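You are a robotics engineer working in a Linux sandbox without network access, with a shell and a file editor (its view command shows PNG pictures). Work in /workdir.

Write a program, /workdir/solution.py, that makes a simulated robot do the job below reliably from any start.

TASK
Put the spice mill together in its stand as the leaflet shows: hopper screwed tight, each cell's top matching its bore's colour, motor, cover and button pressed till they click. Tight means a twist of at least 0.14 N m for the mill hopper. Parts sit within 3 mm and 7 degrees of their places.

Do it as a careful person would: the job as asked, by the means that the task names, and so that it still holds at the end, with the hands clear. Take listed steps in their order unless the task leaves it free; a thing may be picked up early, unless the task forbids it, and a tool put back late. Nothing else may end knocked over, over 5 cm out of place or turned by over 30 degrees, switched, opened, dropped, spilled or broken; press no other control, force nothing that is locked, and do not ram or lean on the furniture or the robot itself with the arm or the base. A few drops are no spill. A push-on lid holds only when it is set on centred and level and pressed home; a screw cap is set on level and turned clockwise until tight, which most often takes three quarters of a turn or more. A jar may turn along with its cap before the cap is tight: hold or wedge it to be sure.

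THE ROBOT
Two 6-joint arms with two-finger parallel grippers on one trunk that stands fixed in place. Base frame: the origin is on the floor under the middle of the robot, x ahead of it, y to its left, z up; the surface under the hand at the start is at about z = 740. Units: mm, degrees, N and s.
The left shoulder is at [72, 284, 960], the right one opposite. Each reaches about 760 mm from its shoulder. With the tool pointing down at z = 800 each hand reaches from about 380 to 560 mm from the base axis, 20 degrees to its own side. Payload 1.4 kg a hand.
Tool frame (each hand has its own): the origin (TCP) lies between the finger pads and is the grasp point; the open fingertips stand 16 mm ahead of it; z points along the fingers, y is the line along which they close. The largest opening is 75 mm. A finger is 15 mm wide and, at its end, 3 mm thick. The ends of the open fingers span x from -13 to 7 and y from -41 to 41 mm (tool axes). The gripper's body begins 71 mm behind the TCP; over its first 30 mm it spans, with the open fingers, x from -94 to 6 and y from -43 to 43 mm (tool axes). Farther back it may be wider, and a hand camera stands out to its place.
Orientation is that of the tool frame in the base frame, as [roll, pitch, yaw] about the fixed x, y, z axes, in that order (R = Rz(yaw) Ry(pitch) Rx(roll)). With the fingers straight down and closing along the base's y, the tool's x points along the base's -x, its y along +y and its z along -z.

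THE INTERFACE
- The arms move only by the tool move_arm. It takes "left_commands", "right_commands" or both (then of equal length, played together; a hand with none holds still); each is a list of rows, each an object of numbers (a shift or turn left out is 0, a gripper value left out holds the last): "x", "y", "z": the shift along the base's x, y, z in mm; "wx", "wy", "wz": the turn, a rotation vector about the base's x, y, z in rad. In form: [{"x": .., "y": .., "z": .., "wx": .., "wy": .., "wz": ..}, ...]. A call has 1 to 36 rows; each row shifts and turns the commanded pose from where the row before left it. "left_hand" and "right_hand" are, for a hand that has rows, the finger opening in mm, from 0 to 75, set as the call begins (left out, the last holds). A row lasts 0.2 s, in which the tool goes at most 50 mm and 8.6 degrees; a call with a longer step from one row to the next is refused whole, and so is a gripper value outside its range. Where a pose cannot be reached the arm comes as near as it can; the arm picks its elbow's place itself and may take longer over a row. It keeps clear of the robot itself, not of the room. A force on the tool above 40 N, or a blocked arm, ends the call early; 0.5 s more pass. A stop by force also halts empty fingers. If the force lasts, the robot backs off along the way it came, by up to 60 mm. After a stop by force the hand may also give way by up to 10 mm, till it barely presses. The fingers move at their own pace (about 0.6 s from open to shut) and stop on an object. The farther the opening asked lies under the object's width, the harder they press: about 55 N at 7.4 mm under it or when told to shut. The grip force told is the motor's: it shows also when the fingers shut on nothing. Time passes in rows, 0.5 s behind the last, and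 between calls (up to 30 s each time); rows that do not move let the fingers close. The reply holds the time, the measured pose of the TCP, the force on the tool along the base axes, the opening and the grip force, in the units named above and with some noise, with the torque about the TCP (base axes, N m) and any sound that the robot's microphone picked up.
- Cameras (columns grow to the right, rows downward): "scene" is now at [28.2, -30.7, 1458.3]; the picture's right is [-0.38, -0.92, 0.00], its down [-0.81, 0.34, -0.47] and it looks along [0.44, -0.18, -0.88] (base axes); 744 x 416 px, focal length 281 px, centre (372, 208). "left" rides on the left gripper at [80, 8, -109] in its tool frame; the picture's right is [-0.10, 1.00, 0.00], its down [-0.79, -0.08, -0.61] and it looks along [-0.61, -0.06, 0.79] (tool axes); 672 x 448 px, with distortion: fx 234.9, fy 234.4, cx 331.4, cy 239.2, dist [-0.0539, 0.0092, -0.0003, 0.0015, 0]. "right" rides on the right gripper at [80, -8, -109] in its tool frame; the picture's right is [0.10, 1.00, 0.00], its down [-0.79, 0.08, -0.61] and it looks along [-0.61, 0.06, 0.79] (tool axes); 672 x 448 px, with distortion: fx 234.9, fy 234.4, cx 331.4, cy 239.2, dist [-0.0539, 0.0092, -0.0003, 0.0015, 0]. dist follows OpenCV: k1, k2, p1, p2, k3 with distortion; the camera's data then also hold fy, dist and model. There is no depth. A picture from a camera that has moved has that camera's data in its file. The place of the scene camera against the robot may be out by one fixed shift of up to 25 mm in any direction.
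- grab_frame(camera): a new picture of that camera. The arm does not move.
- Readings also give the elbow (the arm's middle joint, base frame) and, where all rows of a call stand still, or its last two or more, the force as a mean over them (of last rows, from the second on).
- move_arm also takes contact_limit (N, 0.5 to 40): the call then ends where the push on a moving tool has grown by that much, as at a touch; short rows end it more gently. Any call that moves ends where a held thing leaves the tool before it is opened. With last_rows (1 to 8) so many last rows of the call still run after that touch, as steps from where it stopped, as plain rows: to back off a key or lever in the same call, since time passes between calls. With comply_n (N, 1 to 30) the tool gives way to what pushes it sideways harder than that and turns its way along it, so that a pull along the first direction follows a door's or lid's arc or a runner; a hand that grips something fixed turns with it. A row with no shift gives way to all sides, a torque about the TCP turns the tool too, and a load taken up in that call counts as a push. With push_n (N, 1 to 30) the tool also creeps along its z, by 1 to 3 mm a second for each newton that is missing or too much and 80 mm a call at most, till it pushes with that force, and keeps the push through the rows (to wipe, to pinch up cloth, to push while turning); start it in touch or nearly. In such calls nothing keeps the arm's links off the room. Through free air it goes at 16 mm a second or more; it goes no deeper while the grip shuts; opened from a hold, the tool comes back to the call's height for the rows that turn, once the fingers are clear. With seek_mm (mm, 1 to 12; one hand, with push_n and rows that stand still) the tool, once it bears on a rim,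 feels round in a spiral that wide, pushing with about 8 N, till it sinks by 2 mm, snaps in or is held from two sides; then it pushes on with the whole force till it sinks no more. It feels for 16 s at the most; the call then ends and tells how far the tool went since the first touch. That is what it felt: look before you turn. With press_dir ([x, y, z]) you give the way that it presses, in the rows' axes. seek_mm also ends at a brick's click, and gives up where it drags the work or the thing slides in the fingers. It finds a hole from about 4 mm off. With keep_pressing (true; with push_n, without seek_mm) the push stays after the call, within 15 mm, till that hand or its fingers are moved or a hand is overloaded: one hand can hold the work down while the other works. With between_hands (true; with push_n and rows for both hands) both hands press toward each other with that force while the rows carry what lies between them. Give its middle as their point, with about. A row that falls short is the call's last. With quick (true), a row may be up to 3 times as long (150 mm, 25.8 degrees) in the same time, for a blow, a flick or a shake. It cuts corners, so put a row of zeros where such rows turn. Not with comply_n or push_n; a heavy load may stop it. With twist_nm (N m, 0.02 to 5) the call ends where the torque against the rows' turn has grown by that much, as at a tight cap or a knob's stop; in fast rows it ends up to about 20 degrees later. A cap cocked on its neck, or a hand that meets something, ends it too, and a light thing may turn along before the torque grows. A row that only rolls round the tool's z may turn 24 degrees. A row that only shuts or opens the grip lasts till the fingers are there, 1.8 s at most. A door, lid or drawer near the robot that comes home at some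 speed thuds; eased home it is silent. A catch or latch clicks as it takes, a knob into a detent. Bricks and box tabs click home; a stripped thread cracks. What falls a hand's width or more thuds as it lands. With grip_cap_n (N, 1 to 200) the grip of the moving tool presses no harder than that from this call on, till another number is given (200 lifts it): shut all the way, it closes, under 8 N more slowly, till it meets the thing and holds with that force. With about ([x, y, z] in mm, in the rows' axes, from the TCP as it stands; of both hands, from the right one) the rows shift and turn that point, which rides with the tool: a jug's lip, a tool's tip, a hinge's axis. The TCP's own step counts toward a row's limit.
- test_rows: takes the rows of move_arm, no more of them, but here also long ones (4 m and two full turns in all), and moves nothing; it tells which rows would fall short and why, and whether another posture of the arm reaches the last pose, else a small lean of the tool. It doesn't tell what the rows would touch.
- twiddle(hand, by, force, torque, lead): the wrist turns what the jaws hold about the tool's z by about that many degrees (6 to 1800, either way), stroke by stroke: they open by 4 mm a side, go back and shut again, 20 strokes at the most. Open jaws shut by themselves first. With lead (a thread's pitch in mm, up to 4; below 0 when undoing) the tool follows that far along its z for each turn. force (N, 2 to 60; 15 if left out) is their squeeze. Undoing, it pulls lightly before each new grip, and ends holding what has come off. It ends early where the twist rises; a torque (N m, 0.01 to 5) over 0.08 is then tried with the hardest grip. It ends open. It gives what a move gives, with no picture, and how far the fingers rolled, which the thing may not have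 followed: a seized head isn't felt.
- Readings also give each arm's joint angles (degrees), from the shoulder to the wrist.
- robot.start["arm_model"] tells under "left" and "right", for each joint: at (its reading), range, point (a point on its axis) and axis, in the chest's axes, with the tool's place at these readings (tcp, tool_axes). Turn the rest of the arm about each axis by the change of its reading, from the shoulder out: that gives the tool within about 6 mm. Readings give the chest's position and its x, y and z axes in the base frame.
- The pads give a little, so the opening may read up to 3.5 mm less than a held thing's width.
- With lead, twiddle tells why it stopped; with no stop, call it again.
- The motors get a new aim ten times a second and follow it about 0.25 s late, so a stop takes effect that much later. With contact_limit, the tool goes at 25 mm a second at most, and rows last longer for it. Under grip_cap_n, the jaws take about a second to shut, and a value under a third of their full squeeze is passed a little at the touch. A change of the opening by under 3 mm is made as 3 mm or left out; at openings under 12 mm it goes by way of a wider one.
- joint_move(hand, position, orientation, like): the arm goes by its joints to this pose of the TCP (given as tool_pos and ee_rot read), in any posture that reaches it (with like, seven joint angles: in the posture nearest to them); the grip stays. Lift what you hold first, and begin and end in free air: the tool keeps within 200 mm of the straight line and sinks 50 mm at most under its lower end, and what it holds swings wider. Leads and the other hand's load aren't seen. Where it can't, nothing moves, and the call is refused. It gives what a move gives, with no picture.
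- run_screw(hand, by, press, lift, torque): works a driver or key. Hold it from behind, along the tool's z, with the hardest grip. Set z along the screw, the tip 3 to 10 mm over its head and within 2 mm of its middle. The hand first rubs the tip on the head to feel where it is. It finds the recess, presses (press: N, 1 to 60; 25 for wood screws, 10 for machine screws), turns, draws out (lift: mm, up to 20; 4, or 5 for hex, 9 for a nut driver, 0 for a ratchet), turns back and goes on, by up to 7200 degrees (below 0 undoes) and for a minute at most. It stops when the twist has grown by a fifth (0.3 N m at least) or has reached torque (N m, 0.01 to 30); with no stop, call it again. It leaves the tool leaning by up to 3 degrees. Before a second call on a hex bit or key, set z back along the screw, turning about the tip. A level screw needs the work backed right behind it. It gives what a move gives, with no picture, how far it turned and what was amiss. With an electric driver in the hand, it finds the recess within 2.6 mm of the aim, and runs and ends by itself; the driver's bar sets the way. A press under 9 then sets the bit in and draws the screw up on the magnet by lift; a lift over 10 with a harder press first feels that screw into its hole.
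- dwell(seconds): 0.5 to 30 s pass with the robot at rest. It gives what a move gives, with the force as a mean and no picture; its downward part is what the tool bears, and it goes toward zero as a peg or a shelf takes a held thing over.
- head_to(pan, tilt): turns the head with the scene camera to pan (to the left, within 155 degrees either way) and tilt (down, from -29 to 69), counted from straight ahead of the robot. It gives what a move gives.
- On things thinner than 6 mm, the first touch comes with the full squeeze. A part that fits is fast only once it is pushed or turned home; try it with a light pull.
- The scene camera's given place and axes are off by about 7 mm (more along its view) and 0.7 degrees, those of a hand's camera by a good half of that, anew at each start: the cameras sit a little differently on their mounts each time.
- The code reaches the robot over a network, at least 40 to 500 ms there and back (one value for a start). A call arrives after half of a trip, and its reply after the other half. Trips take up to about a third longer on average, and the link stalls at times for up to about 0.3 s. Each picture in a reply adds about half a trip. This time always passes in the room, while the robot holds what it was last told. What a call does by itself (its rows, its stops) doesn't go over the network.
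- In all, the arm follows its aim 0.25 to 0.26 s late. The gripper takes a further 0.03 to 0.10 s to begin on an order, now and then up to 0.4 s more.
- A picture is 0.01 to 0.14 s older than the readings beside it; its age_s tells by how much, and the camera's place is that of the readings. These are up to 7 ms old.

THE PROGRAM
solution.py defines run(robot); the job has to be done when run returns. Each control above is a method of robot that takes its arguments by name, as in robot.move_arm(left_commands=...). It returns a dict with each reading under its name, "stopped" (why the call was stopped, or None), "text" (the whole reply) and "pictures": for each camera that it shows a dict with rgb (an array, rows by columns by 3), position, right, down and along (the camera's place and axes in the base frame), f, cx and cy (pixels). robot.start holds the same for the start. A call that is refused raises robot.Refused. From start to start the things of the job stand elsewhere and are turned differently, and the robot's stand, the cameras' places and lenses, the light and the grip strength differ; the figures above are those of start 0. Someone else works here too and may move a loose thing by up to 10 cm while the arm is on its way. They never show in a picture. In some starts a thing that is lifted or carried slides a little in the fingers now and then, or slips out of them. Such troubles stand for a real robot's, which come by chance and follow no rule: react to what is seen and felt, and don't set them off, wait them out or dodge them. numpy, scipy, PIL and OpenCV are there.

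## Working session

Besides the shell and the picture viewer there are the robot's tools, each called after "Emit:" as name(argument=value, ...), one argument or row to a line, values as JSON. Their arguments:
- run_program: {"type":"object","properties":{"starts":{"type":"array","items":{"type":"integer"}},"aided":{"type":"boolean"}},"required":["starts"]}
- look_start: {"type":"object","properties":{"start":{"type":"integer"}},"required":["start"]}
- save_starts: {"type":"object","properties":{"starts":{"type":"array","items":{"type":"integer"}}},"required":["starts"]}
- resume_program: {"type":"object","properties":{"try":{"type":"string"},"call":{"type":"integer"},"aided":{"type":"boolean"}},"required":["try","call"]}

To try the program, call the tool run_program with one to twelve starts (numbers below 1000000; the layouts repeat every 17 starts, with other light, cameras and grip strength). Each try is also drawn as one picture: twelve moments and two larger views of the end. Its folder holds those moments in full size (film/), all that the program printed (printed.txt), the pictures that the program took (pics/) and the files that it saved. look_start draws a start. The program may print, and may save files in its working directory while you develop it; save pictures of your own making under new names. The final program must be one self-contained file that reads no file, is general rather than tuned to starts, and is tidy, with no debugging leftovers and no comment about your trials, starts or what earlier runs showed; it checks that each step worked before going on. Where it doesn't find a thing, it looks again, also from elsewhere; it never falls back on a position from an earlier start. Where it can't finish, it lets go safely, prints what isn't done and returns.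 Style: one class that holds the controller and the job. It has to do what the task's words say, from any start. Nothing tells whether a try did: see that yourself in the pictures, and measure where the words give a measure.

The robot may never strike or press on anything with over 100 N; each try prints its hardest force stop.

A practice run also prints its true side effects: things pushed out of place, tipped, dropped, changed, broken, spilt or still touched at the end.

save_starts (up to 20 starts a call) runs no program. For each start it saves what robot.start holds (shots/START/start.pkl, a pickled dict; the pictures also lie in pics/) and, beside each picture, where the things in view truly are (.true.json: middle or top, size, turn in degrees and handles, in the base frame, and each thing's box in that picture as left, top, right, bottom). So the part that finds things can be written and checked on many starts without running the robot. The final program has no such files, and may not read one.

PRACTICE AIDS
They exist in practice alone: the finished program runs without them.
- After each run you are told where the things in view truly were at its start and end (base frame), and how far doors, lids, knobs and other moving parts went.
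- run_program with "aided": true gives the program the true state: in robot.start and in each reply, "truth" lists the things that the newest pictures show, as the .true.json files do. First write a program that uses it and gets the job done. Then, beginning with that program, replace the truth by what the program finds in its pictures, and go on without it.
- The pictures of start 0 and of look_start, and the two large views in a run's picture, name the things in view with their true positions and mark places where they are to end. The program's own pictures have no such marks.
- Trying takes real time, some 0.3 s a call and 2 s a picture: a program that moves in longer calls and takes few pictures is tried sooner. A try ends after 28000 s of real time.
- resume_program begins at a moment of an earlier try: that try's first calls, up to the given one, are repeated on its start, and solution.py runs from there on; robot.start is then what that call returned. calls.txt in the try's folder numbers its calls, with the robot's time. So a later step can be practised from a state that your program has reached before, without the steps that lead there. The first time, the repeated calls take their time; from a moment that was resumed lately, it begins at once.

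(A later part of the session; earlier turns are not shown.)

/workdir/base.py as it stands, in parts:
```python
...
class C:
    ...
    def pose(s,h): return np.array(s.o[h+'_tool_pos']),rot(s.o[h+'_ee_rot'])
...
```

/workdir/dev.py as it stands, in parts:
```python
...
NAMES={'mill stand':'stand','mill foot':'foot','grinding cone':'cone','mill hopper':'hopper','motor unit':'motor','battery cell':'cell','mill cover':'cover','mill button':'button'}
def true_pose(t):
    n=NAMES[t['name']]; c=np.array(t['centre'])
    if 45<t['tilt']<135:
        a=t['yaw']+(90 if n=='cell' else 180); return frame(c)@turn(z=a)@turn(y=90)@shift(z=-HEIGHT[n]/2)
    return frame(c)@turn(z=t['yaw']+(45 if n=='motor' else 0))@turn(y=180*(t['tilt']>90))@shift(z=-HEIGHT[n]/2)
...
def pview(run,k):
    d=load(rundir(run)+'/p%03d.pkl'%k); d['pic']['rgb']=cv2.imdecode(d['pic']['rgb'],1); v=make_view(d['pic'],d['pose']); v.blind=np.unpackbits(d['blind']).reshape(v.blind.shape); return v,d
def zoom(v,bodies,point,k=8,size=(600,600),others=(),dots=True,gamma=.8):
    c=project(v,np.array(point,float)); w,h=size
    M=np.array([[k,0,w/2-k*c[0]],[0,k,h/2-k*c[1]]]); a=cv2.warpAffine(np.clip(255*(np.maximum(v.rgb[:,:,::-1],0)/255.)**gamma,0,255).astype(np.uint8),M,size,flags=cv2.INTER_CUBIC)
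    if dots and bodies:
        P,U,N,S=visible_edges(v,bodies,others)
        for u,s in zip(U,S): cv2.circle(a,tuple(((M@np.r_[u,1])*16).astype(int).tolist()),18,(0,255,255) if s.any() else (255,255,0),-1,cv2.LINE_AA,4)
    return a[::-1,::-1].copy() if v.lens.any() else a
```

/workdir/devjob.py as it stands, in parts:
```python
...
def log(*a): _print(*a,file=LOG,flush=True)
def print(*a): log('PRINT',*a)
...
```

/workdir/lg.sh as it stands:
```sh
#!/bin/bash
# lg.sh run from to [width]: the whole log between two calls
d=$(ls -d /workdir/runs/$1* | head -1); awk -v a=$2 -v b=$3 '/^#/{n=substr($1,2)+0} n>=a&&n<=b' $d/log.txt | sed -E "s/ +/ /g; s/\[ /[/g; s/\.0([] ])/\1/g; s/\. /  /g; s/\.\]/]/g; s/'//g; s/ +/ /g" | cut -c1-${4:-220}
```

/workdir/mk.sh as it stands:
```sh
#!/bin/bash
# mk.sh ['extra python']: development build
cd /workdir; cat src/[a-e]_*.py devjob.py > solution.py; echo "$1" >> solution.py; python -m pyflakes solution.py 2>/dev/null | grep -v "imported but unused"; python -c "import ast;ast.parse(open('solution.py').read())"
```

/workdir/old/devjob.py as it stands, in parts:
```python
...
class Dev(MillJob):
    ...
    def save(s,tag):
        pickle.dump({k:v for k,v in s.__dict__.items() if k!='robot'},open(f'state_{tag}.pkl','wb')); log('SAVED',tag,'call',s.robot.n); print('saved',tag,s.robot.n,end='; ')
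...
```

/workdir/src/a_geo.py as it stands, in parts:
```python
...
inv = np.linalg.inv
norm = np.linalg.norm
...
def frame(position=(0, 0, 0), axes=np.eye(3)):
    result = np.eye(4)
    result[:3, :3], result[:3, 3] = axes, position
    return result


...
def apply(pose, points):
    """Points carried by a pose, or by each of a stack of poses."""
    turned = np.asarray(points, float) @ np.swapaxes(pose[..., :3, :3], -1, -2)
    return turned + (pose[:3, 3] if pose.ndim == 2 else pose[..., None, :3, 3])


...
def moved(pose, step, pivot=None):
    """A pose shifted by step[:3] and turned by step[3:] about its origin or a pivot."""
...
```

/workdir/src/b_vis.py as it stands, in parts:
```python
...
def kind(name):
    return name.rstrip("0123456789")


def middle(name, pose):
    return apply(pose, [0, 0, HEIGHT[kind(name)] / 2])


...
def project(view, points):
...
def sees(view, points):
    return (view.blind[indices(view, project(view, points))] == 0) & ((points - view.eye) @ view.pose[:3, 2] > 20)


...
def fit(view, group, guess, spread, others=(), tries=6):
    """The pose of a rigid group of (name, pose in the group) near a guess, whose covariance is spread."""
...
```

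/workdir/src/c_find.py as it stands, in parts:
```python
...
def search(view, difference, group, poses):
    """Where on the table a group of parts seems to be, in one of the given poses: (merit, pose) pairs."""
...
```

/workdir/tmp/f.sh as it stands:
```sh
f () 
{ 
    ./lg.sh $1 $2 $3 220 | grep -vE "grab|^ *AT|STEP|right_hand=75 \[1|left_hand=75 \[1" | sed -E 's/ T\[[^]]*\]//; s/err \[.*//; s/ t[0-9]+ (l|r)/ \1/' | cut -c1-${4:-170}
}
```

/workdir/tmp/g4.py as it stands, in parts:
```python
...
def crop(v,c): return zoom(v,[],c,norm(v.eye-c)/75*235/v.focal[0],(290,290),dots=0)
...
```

```bash
cd /workdir && source tmp/f.sh; f 044_start24 326 360 200; echo; f 044_start28 540 577 200
```

```text
#326 right=4 [367.3 -124.7 769.6] [-176.5 13.2 -66.1] F[-0.8 0.7 0.7] g12.6/57.0
#327 right=13 contact_limit=4 [367.4 -124.7 759.6] [-176.5 13.2 -66] F[-0.2 0.3 1.2] g12.9/56.9 stopped in row 9 (right hand): CONTACT
#328 right=1 right_hand=22 [367.2 -124.5 759.6] [-176.3 13.3 -65.7] F[0.62 0.19 1.8] g21.9/0.0
#329 right=4 [367.9 -126.3 777.7] [-176.2 13.3 -65.7] F[-0.4 0.7 -1.4] g21.9/0.1
#330 right=7 right_hand=75 [368 -131 827.3] [-176.4 13.2 -66] F[-0.3 -0.05 -0.56] g75.0/0.1
 plan cell2 right pitch -30 yaw -70 0.1s
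#331 right=31 right_hand=75 [379.5 -172.4 827.1] [174 -30.1 116.5] F[-1.16 0.21 0.46] g75.0/0.0
 locate right [cell2] m 0.89 moved [2.8 0.9 0.1] axis [-19.9 53.7 0 ] truth [373 -133 747] t90 y21 est-truth [-9 5 0.1] 
 plan cell2 right pitch -40 yaw -70 0.1s
#333 right=6 right_hand=30 [380.9 -169.2 796.7] [173.4 -40.6 115.7] F[-0.94 0.38 0.37] g30.3/0.0
 locate right [cell2] m 0.80 moved [-0 0 0] axis [-20 53.7 0.1] truth [373 -133 747] t90 y21 est-truth [-9 5 0.1] 
#335 right=3 [380.2 -163.9 778.5] [172.8 -41 116.9] F[0 -0.6 1] g30.3/0.1
#336 right=9 contact_limit=12 [379.6 -158.4 763.7] [173 -41 116.5] F[0.9 -0.9 2.3] g30.3/0.1 stopped in row 9 (right hand): CONTACT
#337 right=1 right_hand=30 [379.6 -158.4 763.7] [173 -41 116.5] F[0.91 -0.87 2.34] g30.3/0.1
#338 right=5 [385 -178.2 821.8] [172.9 -41.3 116.5] F[0.2 -0.2 -1] g30.3/0.1
PRINT Trouble: the fingers did not close on the cell.
 DETECT 0s scene lost [] cell2 [371 -128] [-1.5 4.5 0.1]
 plan cell2 right pitch -20 yaw -70 0.1s
#341 right=20 right_hand=75 [389.2 -161.6 828.9] [175.2 -21.3 115] F[0.23 -0.13 0.6] g75.0/0.0
 locate right [cell2] m 0.87 moved [-6.2 0.3 -0 ] axis [-20 53.7 0.1] truth [373 -133 747] t90 y21 est-truth [-7.7 4.8 0.1] 
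 plan cell2 right pitch -40 yaw -70 0.0s
#343 right=3 [387.7 -180.2 821.5] [173.1 -40.8 116.2] F[-1.5 0.5 0.1] g75.0/0.0
#344 right=5 right_hand=30 [380.5 -170.2 795.3] [172.8 -41.3 117.1] F[-0.04 0 0.32] g29.7/0.0
 locate right [cell2] m 0.80 moved [-0.8 0.7 0.1] axis [-20.1 53.6 0.1] truth [373 -133 747] t90 y21 est-truth [-8.5 5.5 0.1] 
#346 right=3 [379.1 -161.5 778.2] [172.3 -41.4 117.2] F[0.1 -0.7 -0.1] g29.7/0.1
#347 right=9 contact_limit=12 [378.7 -156.8 764.7] [173.4 -41.7 116.2] F[0.6 -0.4 3.1] g29.7/0 stopped in row 9 (right hand): CONTACT
#348 right=1 right_hand=30 [378.7 -156.8 764.7] [173.4 -41.7 116.3] F[0.04 -0.71 3.23] g29.7/0.1
#349 right=5 [384.5 -177.3 821.3] [172.7 -41.6 116.7] F[0.2 1 -0.6] g29.7/0.0
PRINT Trouble: the fingers did not close on the cell.
 plan cell2 right pitch -40 yaw -69 0.1s
#352 right=20 right_hand=75 [383.8 -176.8 824] [172.5 -40.8 117.8] F[-0.13 0.09 0.44] g75.0/0.0
 locate right [cell2] m 0.82 moved [0.4 -0.3 -0.1] axis [-20 53.7 0.1] truth [373 -133 747] t90 y21 est-truth [-8.1 5.2 0 ] 
 plan cell2 right pitch -20 yaw -70 0.0s
#354 right=3 [379.9 -161.5 827.9] [175.2 -22.5 114.7] F[1.2 -0.3 -0.6] g75.0/0.1
#355 right=6 right_hand=30 [379.8 -156 799.7] [174.9 -22.2 115.3] F[0.13 -0.04 0.47] g30.0/0.1
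 locate right [cell2] m 0.87 moved [0.3 -0 -0 ] axis [-20.2 53.6 0.1] truth [373 -133 747] t90 y21 est-truth [-7.9 5.2 -0 ] 
#357 right=3 [378.7 -153.9 781.3] [174.8 -22.2 115.3] F[-0.1 0 -0.6] g30.0/0.0
#358 right=9 contact_limit=12 [377.5 -151.5 760.4] [175 -22.5 115.1] F[1.3 -4.5 9.1] g30.0/0.1
#359 right=1 right_hand=0 [375.4 -151.1 760.2] [175.3 -22.7 115.1] F[0.33 -3.33 8.44] g12.6/56.9
#360 right=3 [377.2 -150.4 769.3] [174.8 -22 115.4] F[0.5 0 -1] g12.6/56.7

#540 left=3 [444.6 81.8 767.2] [179.9 18.7 -178.7] F[-0.3 -0.7 -0.7] g22.6/56.7
#541 left=6 [436.9 82.2 811.4] [179.9 18.6 -178.9] F[0.49 0.18 -0.62] g22.6/56.7
 load button m 0.85 (0.85 0.89) change [-0.6 -0.1 -0.2 -0.1 0 0 ] axis [0.4 0.2 57.3] truth [437 83 801] t0 y55 est-truth [3.3 -2.8 1 ]
#543 left=12 [317.8 -48.5 953.5] [-178.8 19.6 120.8] F[-0.78 0.67 -0.74] g22.6/57.3
 locate left [cover] m 0.70 moved [0.5 1 0.2] axis [0.2 -0.2 57.3] truth [318 -51 869] t0 y-90 est-truth [3.1 -1.5 -0.1] 
 load button m 0.84 (0.84 0.84) change [-0.2 -0 0.5 0 -0 -0 ] axis [-0.5 0.3 57.3] truth [316 -53 941] t0 y-6 est-truth [4.5 -1.7 -1.4]
#545 left=5 [319.3 -45.9 938] [-178.7 18.6 120.5] F[0.8 0 -0.3] g22.6/58.2
#546 left=1 [318.9 -46.9 935.6] [-178.5 18.4 120.6] F[-2.1 1.7 -0.4] g22.6/57.2
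#547 right=30 right_hand=75 [212.4 -100.1 933.5] [-179.2 37.7 -156.9] F[-0.34 -0.19 -0.54] g75.0/0.1
 locate right [cover] m 0.62 moved [1.2 -1.1 -0.1] axis [0.1 -0.2 57.3] truth [318 -51 869] t0 y-90 est-truth [4.4 -2.6 -0.2] 
 locate left [cover] m 0.73 moved [-1 0.8 0.1] axis [0.1 -0.2 57.3] truth [318 -51 869] t0 y-90 est-truth [3.4 -1.8 -0 ] 
 COMPARE button miss [-0.3 -1.8 1.4] tilt [0.6 0.3 -0 ] load change [-0.3 -1.6 -3.2] m [61 49 72 76] rel
#550 left=1 [318.3 -44.6 935.8] [-178.2 19 120.8] F[-0.3 -1 -1.1] g22.6/56.9
#551 left=1 [320.4 -46.4 939.5] [-178.3 19.5 120.8] F[-1 1.7 -1.1] g22.6/57.0
#552 left=1 [318.9 -46 938.5] [-178.4 19.3 120.5] F[1.3 -0.7 1.2] g22.6/57.0
#553 left=1 [318.9 -45.5 938.2] [-178.4 19.1 120.6] F[-0.1 0.4 -0.1] g22.6/56.8
 locate right [cover] m 0.68 moved [0.9 -0.5 -0.1] axis [0 -0.2 57.3] truth [318 -51 869] t0 y-90 est-truth [4.3 -2.3 -0.2] 
 locate left [cover] m 0.74 moved [-0.5 0.3 -0 ] axis [0 -0.2 57.3] truth [318 -51 869] t0 y-90 est-truth [3.8 -2.1 -0.2] 
 COMPARE button miss [-0 -1.6 1.9] tilt [-0.4 -0.1 -0 ] load change [0.7 -1.5 -2.3] m [67 50 73 77] rel
#556 left=1 [318.6 -44 939.8] [-178.4 18.8 120.7] F[-0.7 0.1 -0.4] g22.6/56.5
 locate right [cover] m 0.67 moved [0.5 -0 -0 ] axis [-0 -0.2 57.3] truth [318 -51 869] t0 y-90 est-truth [4.3 -2.1 -0.2] 
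 locate left [cover] m 0.74 moved [-0 0.3 0.1] axis [-0 -0.2 57.3] truth [318 -51 869] t0 y-90 est-truth [4.3 -1.8 -0.1] 
 COMPARE button miss [-0.8 -0.2 4.1] tilt [-0.5 -0 -0 ] load change [-0 0 0.7] m [67 38 74 77] rel
#559 left=11 contact_limit=4 [317.6 -43.1 930.5] [-178.4 18.7 120.7] F[-0.4 0 0.6] g22.6/57.2 stopped in row 10 (left hand): CONTACT
 SINK needed 10.1 gone 9.3
#560 left=1 left_hand=42 [319.1 -43.6 931.2] [-178.4 18.5 120.7] F[-0.86 1.06 -0.21] g41.6/0.0
#561 left=4 [317.4 -40.7 947.7] [-178.3 18.1 120.7] F[0.1 0.8 -0.9] g41.6/0.1
#562 left=7 left_hand=75 [313.6 -32.5 997.2] [-178.5 18.2 120.8] F[-0.27 -0.2 -0.37] g74.6/0.1
 locate right [stand, foot, cone, hopper, motor, cell0, cell1, cell2, cell3, cover] m 0.64 moved [0 0.3 -0.2] axis [0.1 -0.3 57.3] truth [318 -50 751] t0 y108 est-truth [4.3 -2.1 -0.3] 
 PROUD button None m 0.32 tilt 1.1 truth [315 -46 914] t28 y-2 est-truth [7.6 -6.9 -3.3]
 locate left [stand, foot, cone, hopper, motor, cell0, cell1, cell2, cell3, cover] m 0.62 moved [0.8 0.6 -0 ] axis [-0.1 -0.2 57.3] truth [318 -50 751] t0 y108 est-truth [5.1 -1.5 -0.3] 
 PROUD button 0.2 m 0.67 tilt 0.4 truth [315 -46 914] t28 y-2 est-truth [7.8 -6.1 -3.3]
#567 right=24 [324.9 -56.5 955.7] [178.8 0.8 -134.6] F[-0.95 -0.54 -0.6] g75.0/0.0
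 locate right [stand, foot, cone, hopper, motor, cell0, cell1, cell2, cell3, cover, button] m 0.48 moved [-2.8 -0.2 0.1] axis [0 -0.3 57.3] truth [318 -50 751] t0 y108 est-truth [2.3 -1.7 -0.2] 
#569 right=3 right_hand=0 [317.4 -56.9 946.9] [178.8 -0.2 -134.6] F[1.26 0.63 -0.05] g0.0/44.1
#570 right=2 [317.6 -57.6 941] [178.7 0.2 -134.8] F[1.1 0.3 0.4] g0.0/43.7
#571 right=10 contact_limit=4 [318.1 -56.8 935.1] [178.7 0.5 -134.8] F[0.1 0.4 2.9] g0.0/44.1 stopped in row 7 (right hand): CONTACT
#572 right=5 push_n=6 press_dir=[0, 0, -1] [317.8 -56.6 934.5] [178.7 0.4 -134.7] F[1.02 0.76 6.01] g0.0/43.4
#573 right=5 push_n=12 press_dir=[0, 0, -1] [317.9 -56.3 933] [178.7 0.7 -134.7] F[1.61 1.18 10.74] g0.0/44.2 heard: snap
#574 right=3 push_n=1 press_dir=[0, 0, -1] [318.3 -56.1 934.1] [178.7 0.7 -134.7] F[-0.39 -0.58 2.62] g0.0/43.9
#575 right=7 [318.9 -56.5 973.2] [178.7 0.7 -134.7] F[-0.1 -0.5 -1.3] g0.0/43.9
#576 right=4 right_hand=75 [317.7 -56.7 973] [178.7 0.5 -134.6] F[0.33 0.14 0.12] g75.0/0.1
PRINT The mill is put together.
END real 1388 cpu 201
```

```bash
cd /workdir && for d in runs/044_*; do echo $d; grep -E "twist_nm|push_n=16" $d/log.txt | sed -E 's/ +/ /g; s/\[ /[/g; s/t[0-9]+ //; s/stopped in row/row/; s/\((left|right) hand\)//; s/\[[0-9. -]*\] \[[-0-9.]* [-0-9.]* /[/' | cut -c1-170; done; cat runs/044_start26/printed.txt | head; ls runs/044_start26 | grep -v -E "^(p[0-9]|state|scene)"
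```

```text
runs/044_start17
#140 right=24 push_n=12 twist_nm=0.22 [132.4] F[1.3 0.3 12.8] T[-0.34 0.05 0.01] g49.9/55.5
#147 right=24 push_n=12 twist_nm=0.22 [132.2] F[1.1 -0.9 13.1] T[-0.36 0.1 0.04] g49.9/54.7
#154 right=24 push_n=12 twist_nm=0.22 [133.2] F[2.7 -1.3 13.1] T[-0.37 0.14 0.21] g49.9/55.3
#161 right=24 push_n=12 twist_nm=0.22 [-61.4] F[0.6 2.5 4.4] T[-0.02 0.09 -0.02] g49.9/54.6 row 3 : the torque grew by the amount asked
#162 right=8 push_n=16 [-68.5] F[-0.37 1.54 16.33] T[-0.02 0.47 0.31] g49.9/54.6
runs/044_start20
#131 left=24 push_n=12 twist_nm=0.22 [46.0] F[-0.9 -1.7 12.3] T[-0.04 0.34 0.07] g49.9/56.3
#138 left=24 push_n=12 twist_nm=0.22 [46.3] F[0.5 -2.4 11.6] T[-0.11 0.27 0.01] g49.9/57.4
#145 left=24 push_n=12 twist_nm=0.22 [47.4] F[-0.3 -2.3 12.6] T[0.07 0.36 0.19] g50.1/57.3
#152 left=24 push_n=12 twist_nm=0.22 [-145.2] F[1.4 -0.7 3.4] T[0.0 0.02 -0.06] g50.1/56.5 row 4 : the torque grew by the amount asked
#153 left=8 push_n=16 [-153.6] F[0.1 3.16 15.75] T[0.02 -0.24 0.11] g50.1/57.0
runs/044_start22
#146 right=24 push_n=12 twist_nm=0.22 [131.0] F[1.2 -0.2 13.8] T[-0.37 -0.02 0.05] g49.8/51.9
#153 right=24 push_n=12 twist_nm=0.22 [131.4] F[0.8 -1.0 11.7] T[-0.25 -0.27 0.04] g49.8/52.5
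#160 right=24 push_n=12 twist_nm=0.22 [131.8] F[0.5 0.8 14.6] T[-0.35 -0.22 0.1] g49.8/52.0
#167 right=24 push_n=12 twist_nm=0.22 [-66.3] F[-0.5 1.1 5.0] T[0.15 0.03 0.02] g49.8/52.2 row 4 : the torque grew by the amount asked
#168 right=8 push_n=16 [-74.7] F[-2.36 0.87 15.89] T[0.23 0.07 0.2] g49.8/51.6
runs/044_start24
#121 left=24 push_n=12 twist_nm=0.22 [50.2] F[-2.4 -0.6 13.9] T[-0.33 0.25 0.06] g49.5/57.0
#128 left=24 push_n=12 twist_nm=0.22 [49.9] F[-1.5 -0.9 13.9] T[-0.39 0.14 0.04] g49.2/57.2
#135 left=24 push_n=12 twist_nm=0.22 [51.0] F[-1.1 -1.4 13.7] T[-0.36 0.06 0.16] g49.2/57.2
#142 left=24 push_n=12 twist_nm=0.22 [-143.2] F[-0.3 -1.9 4.2] T[0.09 -0.13 -0.05] g49.2/57.1 row 4 : the torque grew by the amount asked
#143 left=8 push_n=16 [-151.0] F[-0.21 1.61 16.43] T[0.22 -0.39 0.16] g49.2/57.2
runs/044_start26
#124 left=24 push_n=12 twist_nm=0.22 [47.0] F[-1.5 -1.5 14.4] T[-0.06 -0.17 0.04] g49.4/59.6
#131 left=24 push_n=12 twist_nm=0.22 [47.2] F[-2.3 -1.7 14.8] T[-0.07 -0.15 0.03] g49.5/60.3
#138 left=24 push_n=12 twist_nm=0.22 [48.3] F[-2.2 -2.8 13.2] T[0.02 -0.18 0.21] g49.5/60.1
#145 left=24 push_n=12 twist_nm=0.22 [-145.3] F[0.7 -0.7 3.9] T[0.08 -0.1 0.0] g49.7/59.9 row 4 : the torque grew by the amount asked
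#146 left=8 push_n=16 [-153.2] F[0.05 2.05 16.09] T[0.0 -0.31 0.23] g49.7/59.5
runs/044_start27
#129 left=24 push_n=12 twist_nm=0.22 [49.1] F[-0.5 -0.4 12.9] T[-0.38 0.17 0.03] g49.3/50.8
#136 left=24 push_n=12 twist_nm=0.22 [49.1] F[-0.3 -1.0 15.2] T[-0.28 0.35 0.01] g49.3/51.2
#143 left=24 push_n=12 twist_nm=0.22 [49.9] F[-0.2 -0.9 13.5] T[-0.24 0.29 0.14] g49.3/50.9
#150 left=24 push_n=12 twist_nm=0.22 [-139.9] F[0.3 -1.0 3.5] T[0.06 -0.13 -0.01] g49.3/51.3 row 3 : the torque grew by the amount asked
#151 left=8 push_n=16 [-147.7] F[-0.85 1.65 15.57] T[0.1 -0.34 0.24] g49.3/50.9
runs/044_start28
#172 right=24 push_n=12 twist_nm=0.22 [136.2] F[-1.2 -2.0 10.1] T[-0.07 -0.28 0.03] g49.3/56.9
#179 right=24 push_n=12 twist_nm=0.22 [136.2] F[0.5 -1.3 13.5] T[-0.17 -0.3 0.0] g49.3/57.4
#186 right=24 push_n=12 twist_nm=0.22 [136.5] F[-0.4 -1.5 12.5] T[-0.2 -0.28 0.05] g49.2/57.6
#193 right=24 push_n=12 twist_nm=0.22 [-59.4] F[0.6 0.8 4.6] T[0.15 0.1 -0.03] g49.2/56.9 row 4 : the torque grew by the amount asked
#194 right=8 push_n=16 [-67.8] F[-1.31 -0.26 16.01] T[0.33 0.25 0.18] g49.2/56.6
runs/044_start33
#137 left=24 push_n=12 twist_nm=0.22 [55.6] F[-0.3 -0.6 13.6] T[-0.28 0.29 -0.01] g49.5/51.3
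#144 left=24 push_n=12 twist_nm=0.22 [55.7] F[0.7 -1.1 13.3] T[-0.2 0.37 0.03] g49.5/51.3
#151 left=24 push_n=12 twist_nm=0.22 [56.4] F[-0.4 -1.3 13.7] T[-0.1 0.38 0.17] g49.9/50.9
#158 left=24 push_n=12 twist_nm=0.22 [-133.8] F[0.9 -0.4 3.7] T[0.02 -0.09 -0.02] g49.9/51.1 row 3 : the torque grew by the amount asked
#159 left=8 push_n=16 [-141.3] F[-0.79 2.99 15.63] T[-0.07 -0.28 0.33] g49.9/50.9
built 11
calls.txt
film
film.png
log.txt
pics
printed.txt
solution.py
```

```bash
cd /workdir && cat > tmp/g1.py <<'E'
import re,glob,collections,numpy as np
R=collections.defaultdict(list)
for f in sorted(glob.glob('runs/04[1-4]_*/log.txt')):
    plan=None
    for l in open(f):
        m=re.match(r'\s+plan (\w+) (\w+) pitch (-?\d+)',l)
        if m: plan=(m[1].rstrip('0123'),int(m[3]))
        if 'contact_limit=12' in l and plan:
            v=re.findall(r'\[([^\]]*)\]',l); p=[float(x) for x in v[0].split()]; F=[float(x) for x in v[2].split()]
            R[plan].append((p[2],'CONTACT' in l,F[2],f[5:16]))
for k in sorted(R):
    if k[1]<=0:
        a=R[k]; print(k,len(a),'contacts',sum(x[1] for x in a),'z free',np.round(np.percentile([x[0] for x in a if not x[1]] or [0],[0,50,100]),1),'z contact',[(x[0],x[3][:3]+x[3][9:]) for x in a if x[1]][:9])
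E
python tmp/g1.py
```

```text
('button', -40) 5 contacts 4 z free [757. 757. 757.] z contact [(759.5, '04213'), (760.1, '04213'), (755.0, '0422/'), (759.2, '04313')]
('button', -30) 4 contacts 3 z free [760.1 760.1 760.1] z contact [(772.9, '0422/'), (757.8, '0422/'), (760.5, '04313')]
('button', -20) 3 contacts 3 z free [0. 0. 0.] z contact [(777.7, '0422/'), (773.1, '0422/'), (773.4, '0422/')]
('button', -10) 1 contacts 0 z free [755.3 755.3 755.3] z contact []
('button', 0) 2 contacts 0 z free [763.7 784.4 805.2] z contact []
('cell', -40) 6 contacts 4 z free [758.7 758.8 758.9] z contact [(756.8, '04417'), (763.7, '04424'), (764.7, '04424'), (758.9, '04427')]
('cell', -30) 61 contacts 11 z free [752.9 758.6 766.8] z contact [(759.9, '04113'), (762.0, '0412/'), (762.8, '0414/'), (762.3, '0414/'), (755.3, '04312'), (756.5, '04417'), (769.5, '04426'), (768.7, '04426'), (768.7, '04426')]
('cell', -20) 17 contacts 2 z free [752.2 759.2 762.2] z contact [(759.5, '0422/'), (754.9, '04420')]
('cell', -10) 2 contacts 1 z free [764.9 764.9 764.9] z contact [(759.0, '04116')]
('cell', 0) 57 contacts 1 z free [755.  764.7 766.6] z contact [(764.4, '0431/')]
('cone', -30) 3 contacts 1 z free [759.  759.8 760.7] z contact [(761.4, '0422/')]
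('cone', -10) 3 contacts 0 z free [755.6 755.8 756. ] z contact []
('cone', 0) 6 contacts 0 z free [755.3 755.7 756. ] z contact []
('cover', -40) 1 contacts 0 z free [773.2 773.2 773.2] z contact []
('cover', -30) 12 contacts 0 z free [768.3 770.9 775.1] z contact []
('cover', -20) 8 contacts 0 z free [769.5 772.  776.1] z contact []
('cover', -10) 1 contacts 0 z free [772.5 772.5 772.5] z contact []
('cover', 0) 3 contacts 0 z free [772.9 773.6 787. ] z contact []
('foot', -40) 1 contacts 1 z free [0. 0. 0.] z contact [(786.5, '04315')]
('foot', -30) 7 contacts 2 z free [764.  768.1 774.1] z contact [(782.2, '04212'), (776.9, '04315')]
('foot', 0) 42 contacts 1 z free [754.7 757.5 760.9] z contact [(757.5, '04111')]
('hopper', -40) 1 contacts 0 z free [776.6 776.6 776.6] z contact []
('hopper', -30) 3 contacts 0 z free [771.8 773.9 778.2] z contact []
('hopper', -20) 2 contacts 0 z free [772.2 772.4 772.7] z contact []
('hopper', 0) 1 contacts 0 z free [773.7 773.7 773.7] z contact []
('motor', -30) 1 contacts 0 z free [774.8 774.8 774.8] z contact []
('motor', -20) 5 contacts 0 z free [767.  770.7 775.3] z contact []
```

```bash
cd /workdir && ls runs/044_start26/state_cell0* && ./mk.sh "
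def run(robot):
    s=Dev.__new__(Dev); s.__dict__.update(pickle.load(open('/workdir/runs/044_start26/state_cell0_250.pkl','rb'))); s.robot=Spy(robot); s.state=robot.start; s.step='x'
    T=s.actual('right'); log(T, s.read('right'))
    robot.grab_frame(camera='scene'); robot.grab_frame(camera='right')
    P=apply(T,[-70,0,-60])
    for yaw in (-100,-125):
        for tool in [pointing(P+[0,0,10],yaw,55)@shift(60,0,-90)]:
            log(slack('left',tool))
            try:
                s.travel('left',tool,3); v=s.view('left'); s.flush()
            except Exception as e: log(e)
"
```

```text
runs/044_start26/state_cell0_222.pkl
runs/044_start26/state_cell0_250.pkl
runs/044_start26/state_cell0_260.pkl
runs/044_start26/state_cell0_270.pkl
runs/044_start26/state_cell0_280.pkl
```

Emit:
resume_program(
  try="044_start26",
  call=248,
  aided=true,
)

```text
start 26: the program ran to its end; ended at 631 s after 2 calls; force stops 0; side effects: ml cell is still touched; picture: runs/045_start26/film.png
truly, at the start (base frame, mm): mill stand middle [581.0, 42.0, 751.0], turned -18.0 degrees; mill foot middle [361.0, 164.0, 762.0], turned -70.0 degrees; grinding cone middle [445.0, 279.0, 773.0], turned 75.0 degrees; battery cell middle [456.0, 59.0, 755.0], turned -120.0 degrees; battery cell middle [439.0, 29.0, 755.0], turned -120.0 degrees; battery cell middle [422.0, 0.0, 755.0], turned -120.0 degrees; battery cell middle [405.0, -29.0, 755.0], turned -120.0 degrees; mill hopper middle [676.0, 174.0, 760.0], turned -8.0 degrees; motor unit middle [516.0, -237.0, 769.0], turned -82.0 degrees; mill cover middle [499.0, 197.0, 765.0], turned -161.0 degrees; mill button middle [546.0, -97.0, 747.0], turned -96.0 degrees; cell rest middle [431.0, 15.0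, 747.0], turned -120.0 degrees; whipping paddle middle [480.0, -335.0, 769.0], turned -75.0 degrees
truly, at the end (base frame, mm): mill stand middle [321.0, 55.0, 751.0], turned -52.0 degrees; mill foot middle [321.0, 56.0, 770.0], turned -88.0 degrees; grinding cone middle [321.0, 55.0, 793.0], turned 15.0 degrees; battery cell middle [456.0, 58.0, 755.0], turned -120.0 degrees; battery cell middle [440.0, -141.0, 747.0], turned 35.0 degrees; battery cell middle [421.0, -1.0, 755.0], turned -120.0 degrees; battery cell middle [404.0, -30.0, 755.0], turned -120.0 degrees; mill hopper middle [321.0, 56.0, 804.0], turned 143.0 degrees; motor unit middle [321.0, 56.0, 846.0], turned -50.0 degrees; mill cover middle [499.0, 197.0, 765.0], turned -161.0 degrees; mill button middle [545.0, -89.0, 747.0], turned -96.0 degrees; cell rest middle [430.0, 13.0, 747.0], turned -120.0 degrees; whipping paddle middle [480.0, -335.0, 769.0], turned -75.0 degrees; processor lid middle [650.0, -315.0, 765.0], turned 180.0 degrees; drive spindle middle [450.0, -433.0, 777.0], turned -90.0 degrees; paddle knob middle [450.0, -500.0, 748.0], turned 180.0 degrees
```

```bash
cd /workdir && cat runs/045_start26/log.txt | cut -c1-200; ls runs/045_start26/pics; python - <<'E'
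from PIL import Image
import glob
f=sorted(glob.glob('/workdir/runs/045_start26/pics/*scene.png'))[-1]
im=Image.open(f); print(im.size)
im.crop((330,200,530,360)).resize((1000,800),Image.LANCZOS).save('/workdir/tmp/z.png')
E
```

```text
[[   0.5   -0.8    0.3  427.3]
 [  -0.7   -0.6   -0.4 -130.3]
 [   0.5    0.    -0.9  765. ]
 [   0.     0.     0.     1. ]] [[   0.5   -0.8    0.3  428.3]
 [  -0.7   -0.6   -0.4 -114.5]
 [   0.5    0.    -0.8  769.5]
 [   0.     0.     0.     1. ]]
34.71337640645646
no free way for the left arm
6.068590049675009
no free way for the left arm
292_scene.json
292_scene.png
293_right.json
293_right.png
(744, 416)
```

View /workdir/tmp/z.png

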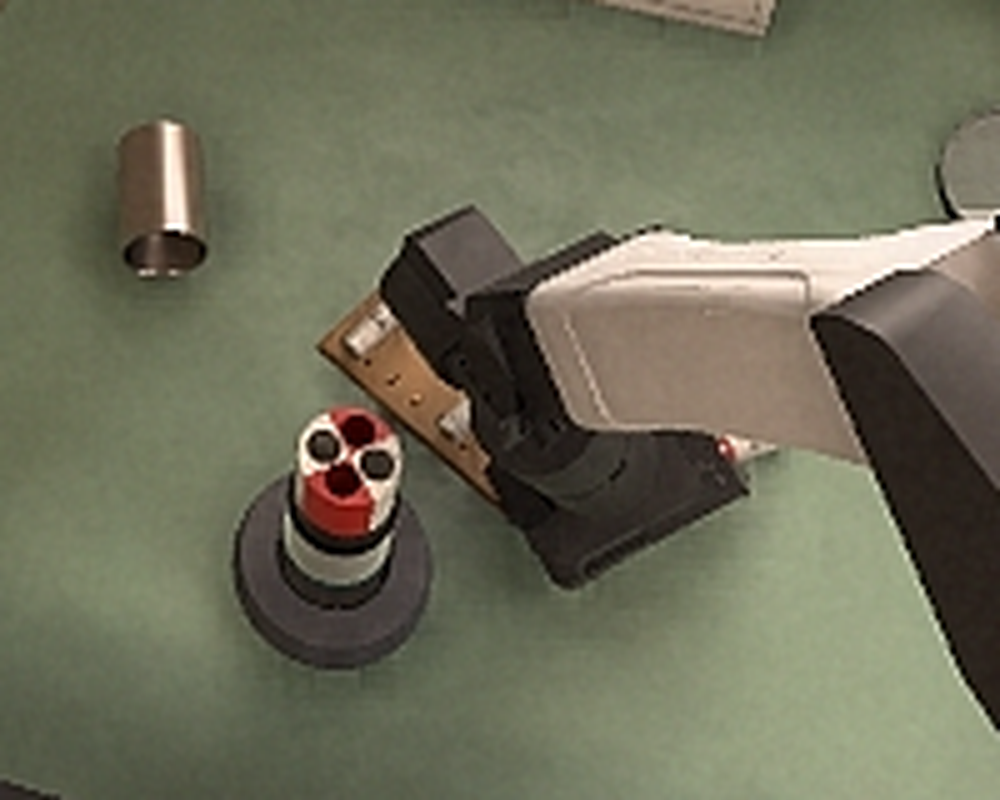

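```bash
cd /workdir && cat dev.py | head -40; grep -n "grab right" runs/044_start26/log.txt | awk -F'[#: ]' '$3>=243 && $3<=290' ; grep -n "grab right" runs/044_start24/log.txt | awk -F'[#: ]' '$3>=330 && $3<=360'
```

```text
import pickle,glob,sys,time,json,os
for _f in sorted(glob.glob('/workdir/src/*.py')): exec(compile(open(_f).read(),_f,'exec'))
from mont import mont,load
np.set_printoptions(precision=2,suppress=True,linewidth=200)
NAMES={'mill stand':'stand','mill foot':'foot','grinding cone':'cone','mill hopper':'hopper','motor unit':'motor','battery cell':'cell','mill cover':'cover','mill button':'button'}
def true_pose(t):
    n=NAMES[t['name']]; c=np.array(t['centre'])
    if 45<t['tilt']<135:
        a=t['yaw']+(90 if n=='cell' else 180); return frame(c)@turn(z=a)@turn(y=90)@shift(z=-HEIGHT[n]/2)
    return frame(c)@turn(z=t['yaw']+(45 if n=='motor' else 0))@turn(y=180*(t['tilt']>90))@shift(z=-HEIGHT[n]/2)
def rundir(run): return f'/workdir/runs/{run}' if os.path.isdir(f'/workdir/runs/{run}') else sorted(glob.glob(f'/workdir/runs/{run}*'))[-1]
def pview(run,k):
    d=load(rundir(run)+'/p%03d.pkl'%k); d['pic']['rgb']=cv2.imdecode(d['pic']['rgb'],1); v=make_view(d['pic'],d['pose']); v.blind=np.unpackbits(d['blind']).reshape(v.blind.shape); return v,d
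def zoom(v,bodies,point,k=8,size=(600,600),others=(),dots=True,gamma=.8):
    c=project(v,np.array(point,float)); w,h=size
    M=np.array([[k,0,w/2-k*c[0]],[0,k,h/2-k*c[1]]]); a=cv2.warpAffine(np.clip(255*(np.maximum(v.rgb[:,:,::-1],0)/255.)**gamma,0,255).astype(np.uint8),M,size,flags=cv2.INTER_CUBIC)
    if dots and bodies:
        P,U,N,S=visible_edges(v,bodies,others)
        for u,s in zip(U,S): cv2.circle(a,tuple(((M@np.r_[u,1])*16).astype(int).tolist()),18,(0,255,255) if s.any() else (255,255,0),-1,cv2.LINE_AA,4)
    return a[::-1,::-1].copy() if v.lens.any() else a
345:#244 grab right pic 59
349:#246 grab right pic 60
364:#254 grab right pic 62
368:#256 grab right pic 63
382:#264 grab right pic 65
386:#266 grab right pic 66
399:#274 grab right pic 68
403:#276 grab right pic 69
416:#284 grab right pic 71
420:#286 grab right pic 72
469:#332 grab right pic 83
473:#334 grab right pic 84
487:#342 grab right pic 86
492:#345 grab right pic 87
505:#353 grab right pic 89
510:#356 grab right pic 90
```

```bash
cd /workdir && cat > tmp/g2.py <<'E'
from dev import *
from scipy.optimize import least_squares
for run,ks in (('044_start26',(59,60,69,72)),('044_start24',(83,84,87,90))):
  for k in ks:
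    v,d=pview(run,k)
    T=[t for t in d['truth'] if 'box' in t]
    if k in (60,84): print([(t['name'],t['centre'],t['box']) for t in T])
    T=[t for t in T if min(t['box'])>2 and t['box'][2]<669 and t['box'][3]<445]
    P=np.array([t['centre'] for t in T],float); B=np.array([t['box'] for t in T],float); U=(B[:,:2]+B[:,2:])/2
    p0=v.pose.copy()
    def res(x):
        v.pose=moved(p0,x); v.eye=v.pose[:3,3]; return np.r_[(project(v,P)-U).ravel(),x[:3]/10]
    r=least_squares(res,np.zeros(6),loss='soft_l1',f_scale=2); res(r.x)
    f=lambda c:(lambda t:np.degrees(np.arctan2(-t[2,0],-t[2,2])))(c@inv(d['mount']))
    print(run,k,len(T),'corr',r.x,'pitch est %.1f true %.1f'%(f(p0),f(v.pose)),'tcp',(p0@inv(d['mount']))[:3,3],(v.pose@inv(d['mount']))[:3,3],'res',np.abs(r.fun).max().round(1))
E
PYTHONPATH=. python tmp/g2.py
```

```text
Traceback (most recent call last):
  File "/workdir/tmp/g2.py", line 1, in <module>
    from dev import *
  File "/workdir/dev.py", line 2, in <module>
    for _f in sorted(glob.glob('/workdir/src/*.py')): exec(compile(open(_f).read(),_f,'exec'))
                                                      ~~~~^^^^^^^^^^^^^^^^^^^^^^^^^^^^^^^^^^^^
  File "/workdir/src/a_geo.py", line 3, in <module>
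    import cv2
ModuleNotFoundError: No module named 'cv2'
```

```bash
cd /workdir && echo $PYTHONPATH; PYTHONPATH=$PYTHONPATH:. python tmp/g2.py
```

```text
  File "/workdir/tmp/g2.py", line 9, in <module>
    P=np.array([t['centre'] for t in T],float); B=np.array([t['box'] for t in T],float); U=(B[:,:2]+B[:,2:])/2
                                                                                            ~^^^^^^
IndexError: too many indices for array: array is 1-dimensional, but 2 were indexed
```

```bash
cd /workdir && python - <<'E'
from dev import *
v,d=pview('044_start26',60); print(d['truth'][:3], len(d['truth']))
E
```

```text
[{'name': 'mill stand', 'centre': [321.0, 55.0, 751.0], 'size': [100.0, 100.0, 22.0], 'yaw': -52.0, 'tilt': 0, 'foot_top_z': [740.0, 762.0]}, {'name': 'mill foot', 'centre': [321.0, 56.0, 770.0], 'size': [51.0, 51.0, 44.0], 'yaw': -88.0, 'tilt': 0, 'foot_top_z': [748.0, 792.0]}, {'name': 'grinding cone', 'centre': [321.0, 55.0, 793.0], 'size': [30.0, 30.0, 66.0], 'yaw': 15.0, 'tilt': 0, 'foot_top_z': [760.0, 826.0]}] 16
```

```bash
cd /workdir && cat > tmp/g2.py <<'E'
from dev import *
ims=[]
for run,ks in (('044_start26',(59,60,69,72)),('044_start24',(83,84,87,90))):
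  for k in ks:
    v,d=pview(run,k)
    B=[(NAMES[t['name']],true_pose(t)) for t in d['truth'] if t['name'] in NAMES and not(NAMES[t['name']]=='cell' and t['centre'][2]>800)]
    B=[(n,p) for n,p in B if sees(v,middle(n,p))]
    c=[n for n in d['things'] if kind(n)=='cell']; tool=v.pose@inv(d['mount'])
    n=min(c,key=lambda n:norm(middle(n,d['things'][n])-tool[:3,3])); t=min((p for m,p in B if m=='cell'),key=lambda p:norm(middle(n,p)-tool[:3,3]))
    g=frame(middle(n,d['things'][n])-middle(n,t))
    pose,m,left=fit(v,B,g,np.diag([5,5,5,3,3,3])**2.)
    true=inv(pose)@tool
    f=lambda t:np.degrees(np.arctan2(-t[2,0],-t[2,2]))
    print(run,k,[n for n,_ in B],'m%.2f'%m,'pitch est %.1f true %.1f'%(f(tool),f(true)),'lean %.1f %.1f'%(np.degrees(tool[2,1]),np.degrees(true[2,1])),'tcp',tool[:3,3],true[:3,3])
    if k in(60,84): ims.append(zoom(v,[(n,pose@p) for n,p in B],apply(v.pose,[0,0,100]),1.4,(900,620)))
cv2.imwrite('tmp/z.png',np.hstack(ims))
E
python tmp/g2.py
```

```text
044_start26 59 ['cell', 'cell', 'cover', 'button'] m0.72 pitch est -29.5 true -29.1 lean -0.5 -0.9 tcp [ 415.66 -117.49  825.89] [ 416.63 -108.79  825.72]
044_start26 60 ['cell', 'cell', 'button'] m0.77 pitch est -30.0 true -30.1 lean 0.0 -0.0 tcp [ 419.19 -123.88  797.4 ] [ 418.24 -113.49  797.5 ]
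044_start26 69 ['cell', 'cell', 'button'] m0.76 pitch est -29.7 true -29.2 lean 0.1 -0.3 tcp [ 419.93 -126.17  796.19] [ 419.32 -115.94  795.68]
044_start26 72 ['cell', 'cell', 'cover', 'button'] m0.71 pitch est -20.1 true -19.8 lean -0.2 -0.8 tcp [ 422.99 -130.32  797.98] [ 422.16 -119.99  797.68]
044_start24 83 ['cell', 'cell', 'cover', 'button'] m0.73 pitch est -29.5 true -29.6 lean 0.3 0.5 tcp [ 376.46 -167.78  826.38] [ 383.99 -173.54  825.17]
044_start24 84 ['cell', 'cell', 'button'] m0.76 pitch est -40.0 true -40.3 lean -0.4 -0.4 tcp [ 377.03 -164.17  795.36] [ 386.34 -169.65  795.32]
044_start24 87 ['cell', 'cell', 'button'] m0.76 pitch est -40.3 true -41.4 lean -0.1 0.1 tcp [ 377.33 -164.49  795.58] [ 386.77 -171.82  793.9 ]
044_start24 90 ['cell', 'cell', 'cover', 'button'] m0.73 pitch est -20.1 true -21.5 lean 0.1 0.3 tcp [ 376.17 -153.8   798.63] [ 384.15 -160.34  797.61]
```

View /workdir/tmp/z.png

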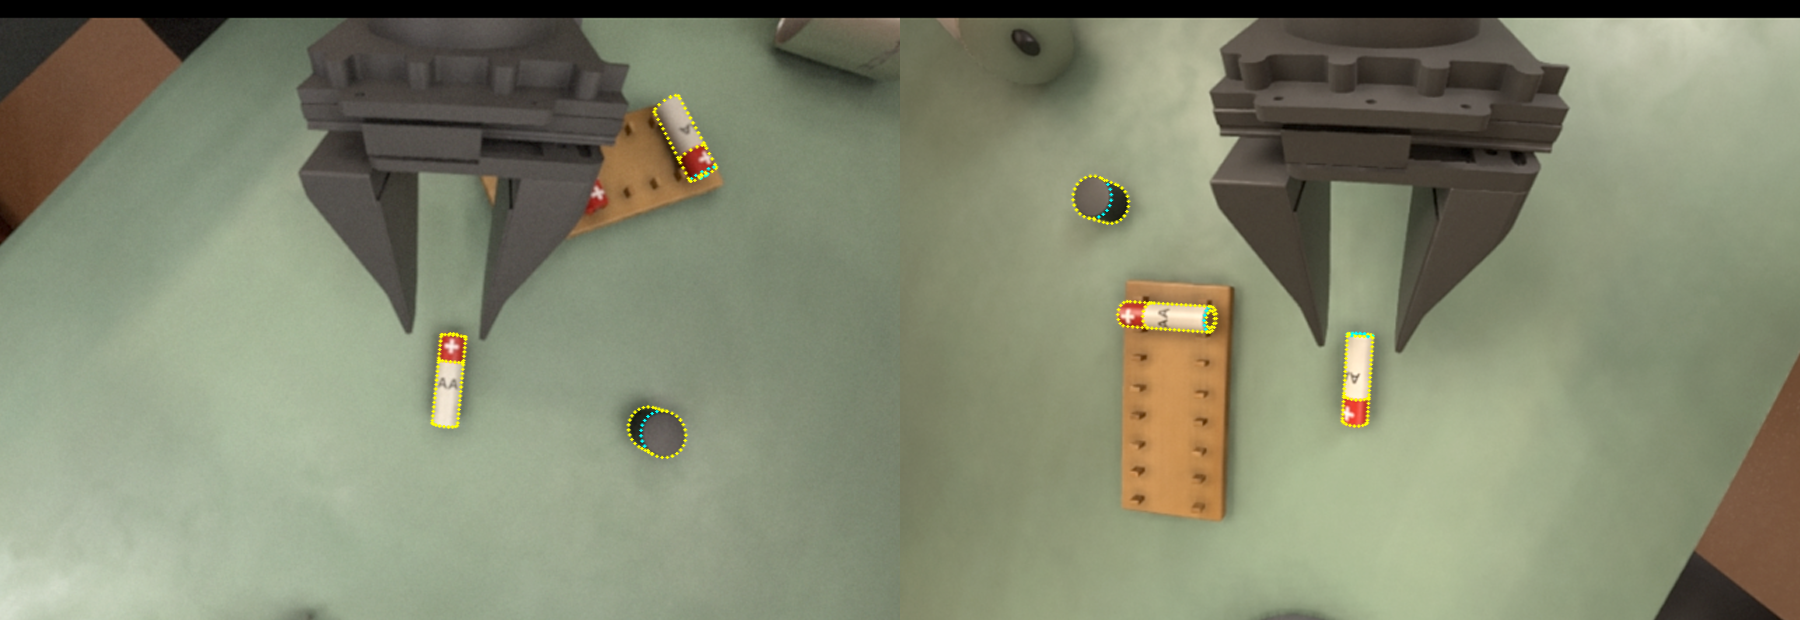

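```bash
cd /workdir && cat > tmp/g1.py <<'E'
import re,glob,collections,numpy as np
R=collections.defaultdict(list)
for f in sorted(glob.glob('runs/0[34][0-9]_*/log.txt')):
    plan=None; err=None
    for l in open(f):
        m=re.match(r'\s+plan (\w+) (\w+) pitch (-?\d+)',l)
        if m: plan=(m[1].rstrip('0123'),int(m[3]))
        m=re.search(r'locate .* err \[([^\]]*)\]',l)
        if m: err=[float(x) for x in m[1].split()]
        if 'contact_limit=12' in l and plan and err:
            v=re.findall(r'\[([^\]]*)\]',l); p=[float(x) for x in v[0].split()]; F=[float(x) for x in v[2].split()]
            R[plan].append((round(p[2]+err[2]-740,1),'CONTACT' in l,F[2],f[5:8]+f[14:16],l.split()[0]))
for k in sorted(R):
    if k[1]<=-20 and k[0] in('cell','button','cone'):
        a=R[k]; print(k,len(a),'free',np.round(np.percentile([x[0] for x in a if not x[1]] or [0],[0,25,50,75,100]),1),'contact',*[f'{x[0]}({x[3]}{x[4]})' for x in a if x[1]][:14])
print([x for x in R['cell',-40]])
E
python tmp/g1.py
```

```text
('button', -40) 5 free [18.8 18.8 18.8 18.8 18.8] contact 25.4(04213#58) 23.8(04213#70) 23.6(0422/#115) 23.6(04313#55)
('button', -30) 4 free [20.6 20.6 20.6 20.6 20.6] contact 33.0(0422/#100) 25.6(0422/#151) 26.7(04313#84)
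('button', -20) 3 free [0. 0. 0. 0. 0.] contact 41.0(0422/#71) 34.1(0422/#127) 34.3(0422/#139)
('cell', -40) 6 free [24.8 25.  25.1 25.2 25.4] contact 20.8(04417#388) 22.9(04424#336) 24.4(04424#347) 19.7(04427#381)
('cell', -30) 106 free [15.7 18.5 19.2 19.8 21.6] contact 20.2(0354/#401) 25.3(0356/#221) 20.8(0356/#345) 21.0(0356/#410) 20.5(03910#364) 20.2(0395/#351) 20.2(0396/#353) 23.3(0397/#275) 19.3(04113#386) 19.3(0412/#310) 20.7(0414/#327) 20.9(0414/#376) 20.5(04312#313) 19.6(04417#332)
('cell', -20) 33 free [17.6 18.6 19.1 19.6 21.1] contact 20.9(0354/#347) 34.6(0355/#320) 20.0(0398/#380) 20.8(0422/#1363) 20.0(04420#367)
('cone', -30) 3 free [19.1 19.7 20.2 20.8 21.4] contact 24.9(0422/#1124)
[(24.8, False, 4.7, '04312', '#289'), (25.4, False, 0.3, '04312', '#301'), (20.8, True, 3.3, '04417', '#388'), (22.9, True, 2.3, '04424', '#336'), (24.4, True, 3.1, '04424', '#347'), (19.7, True, 2.3, '04427', '#381')]
```

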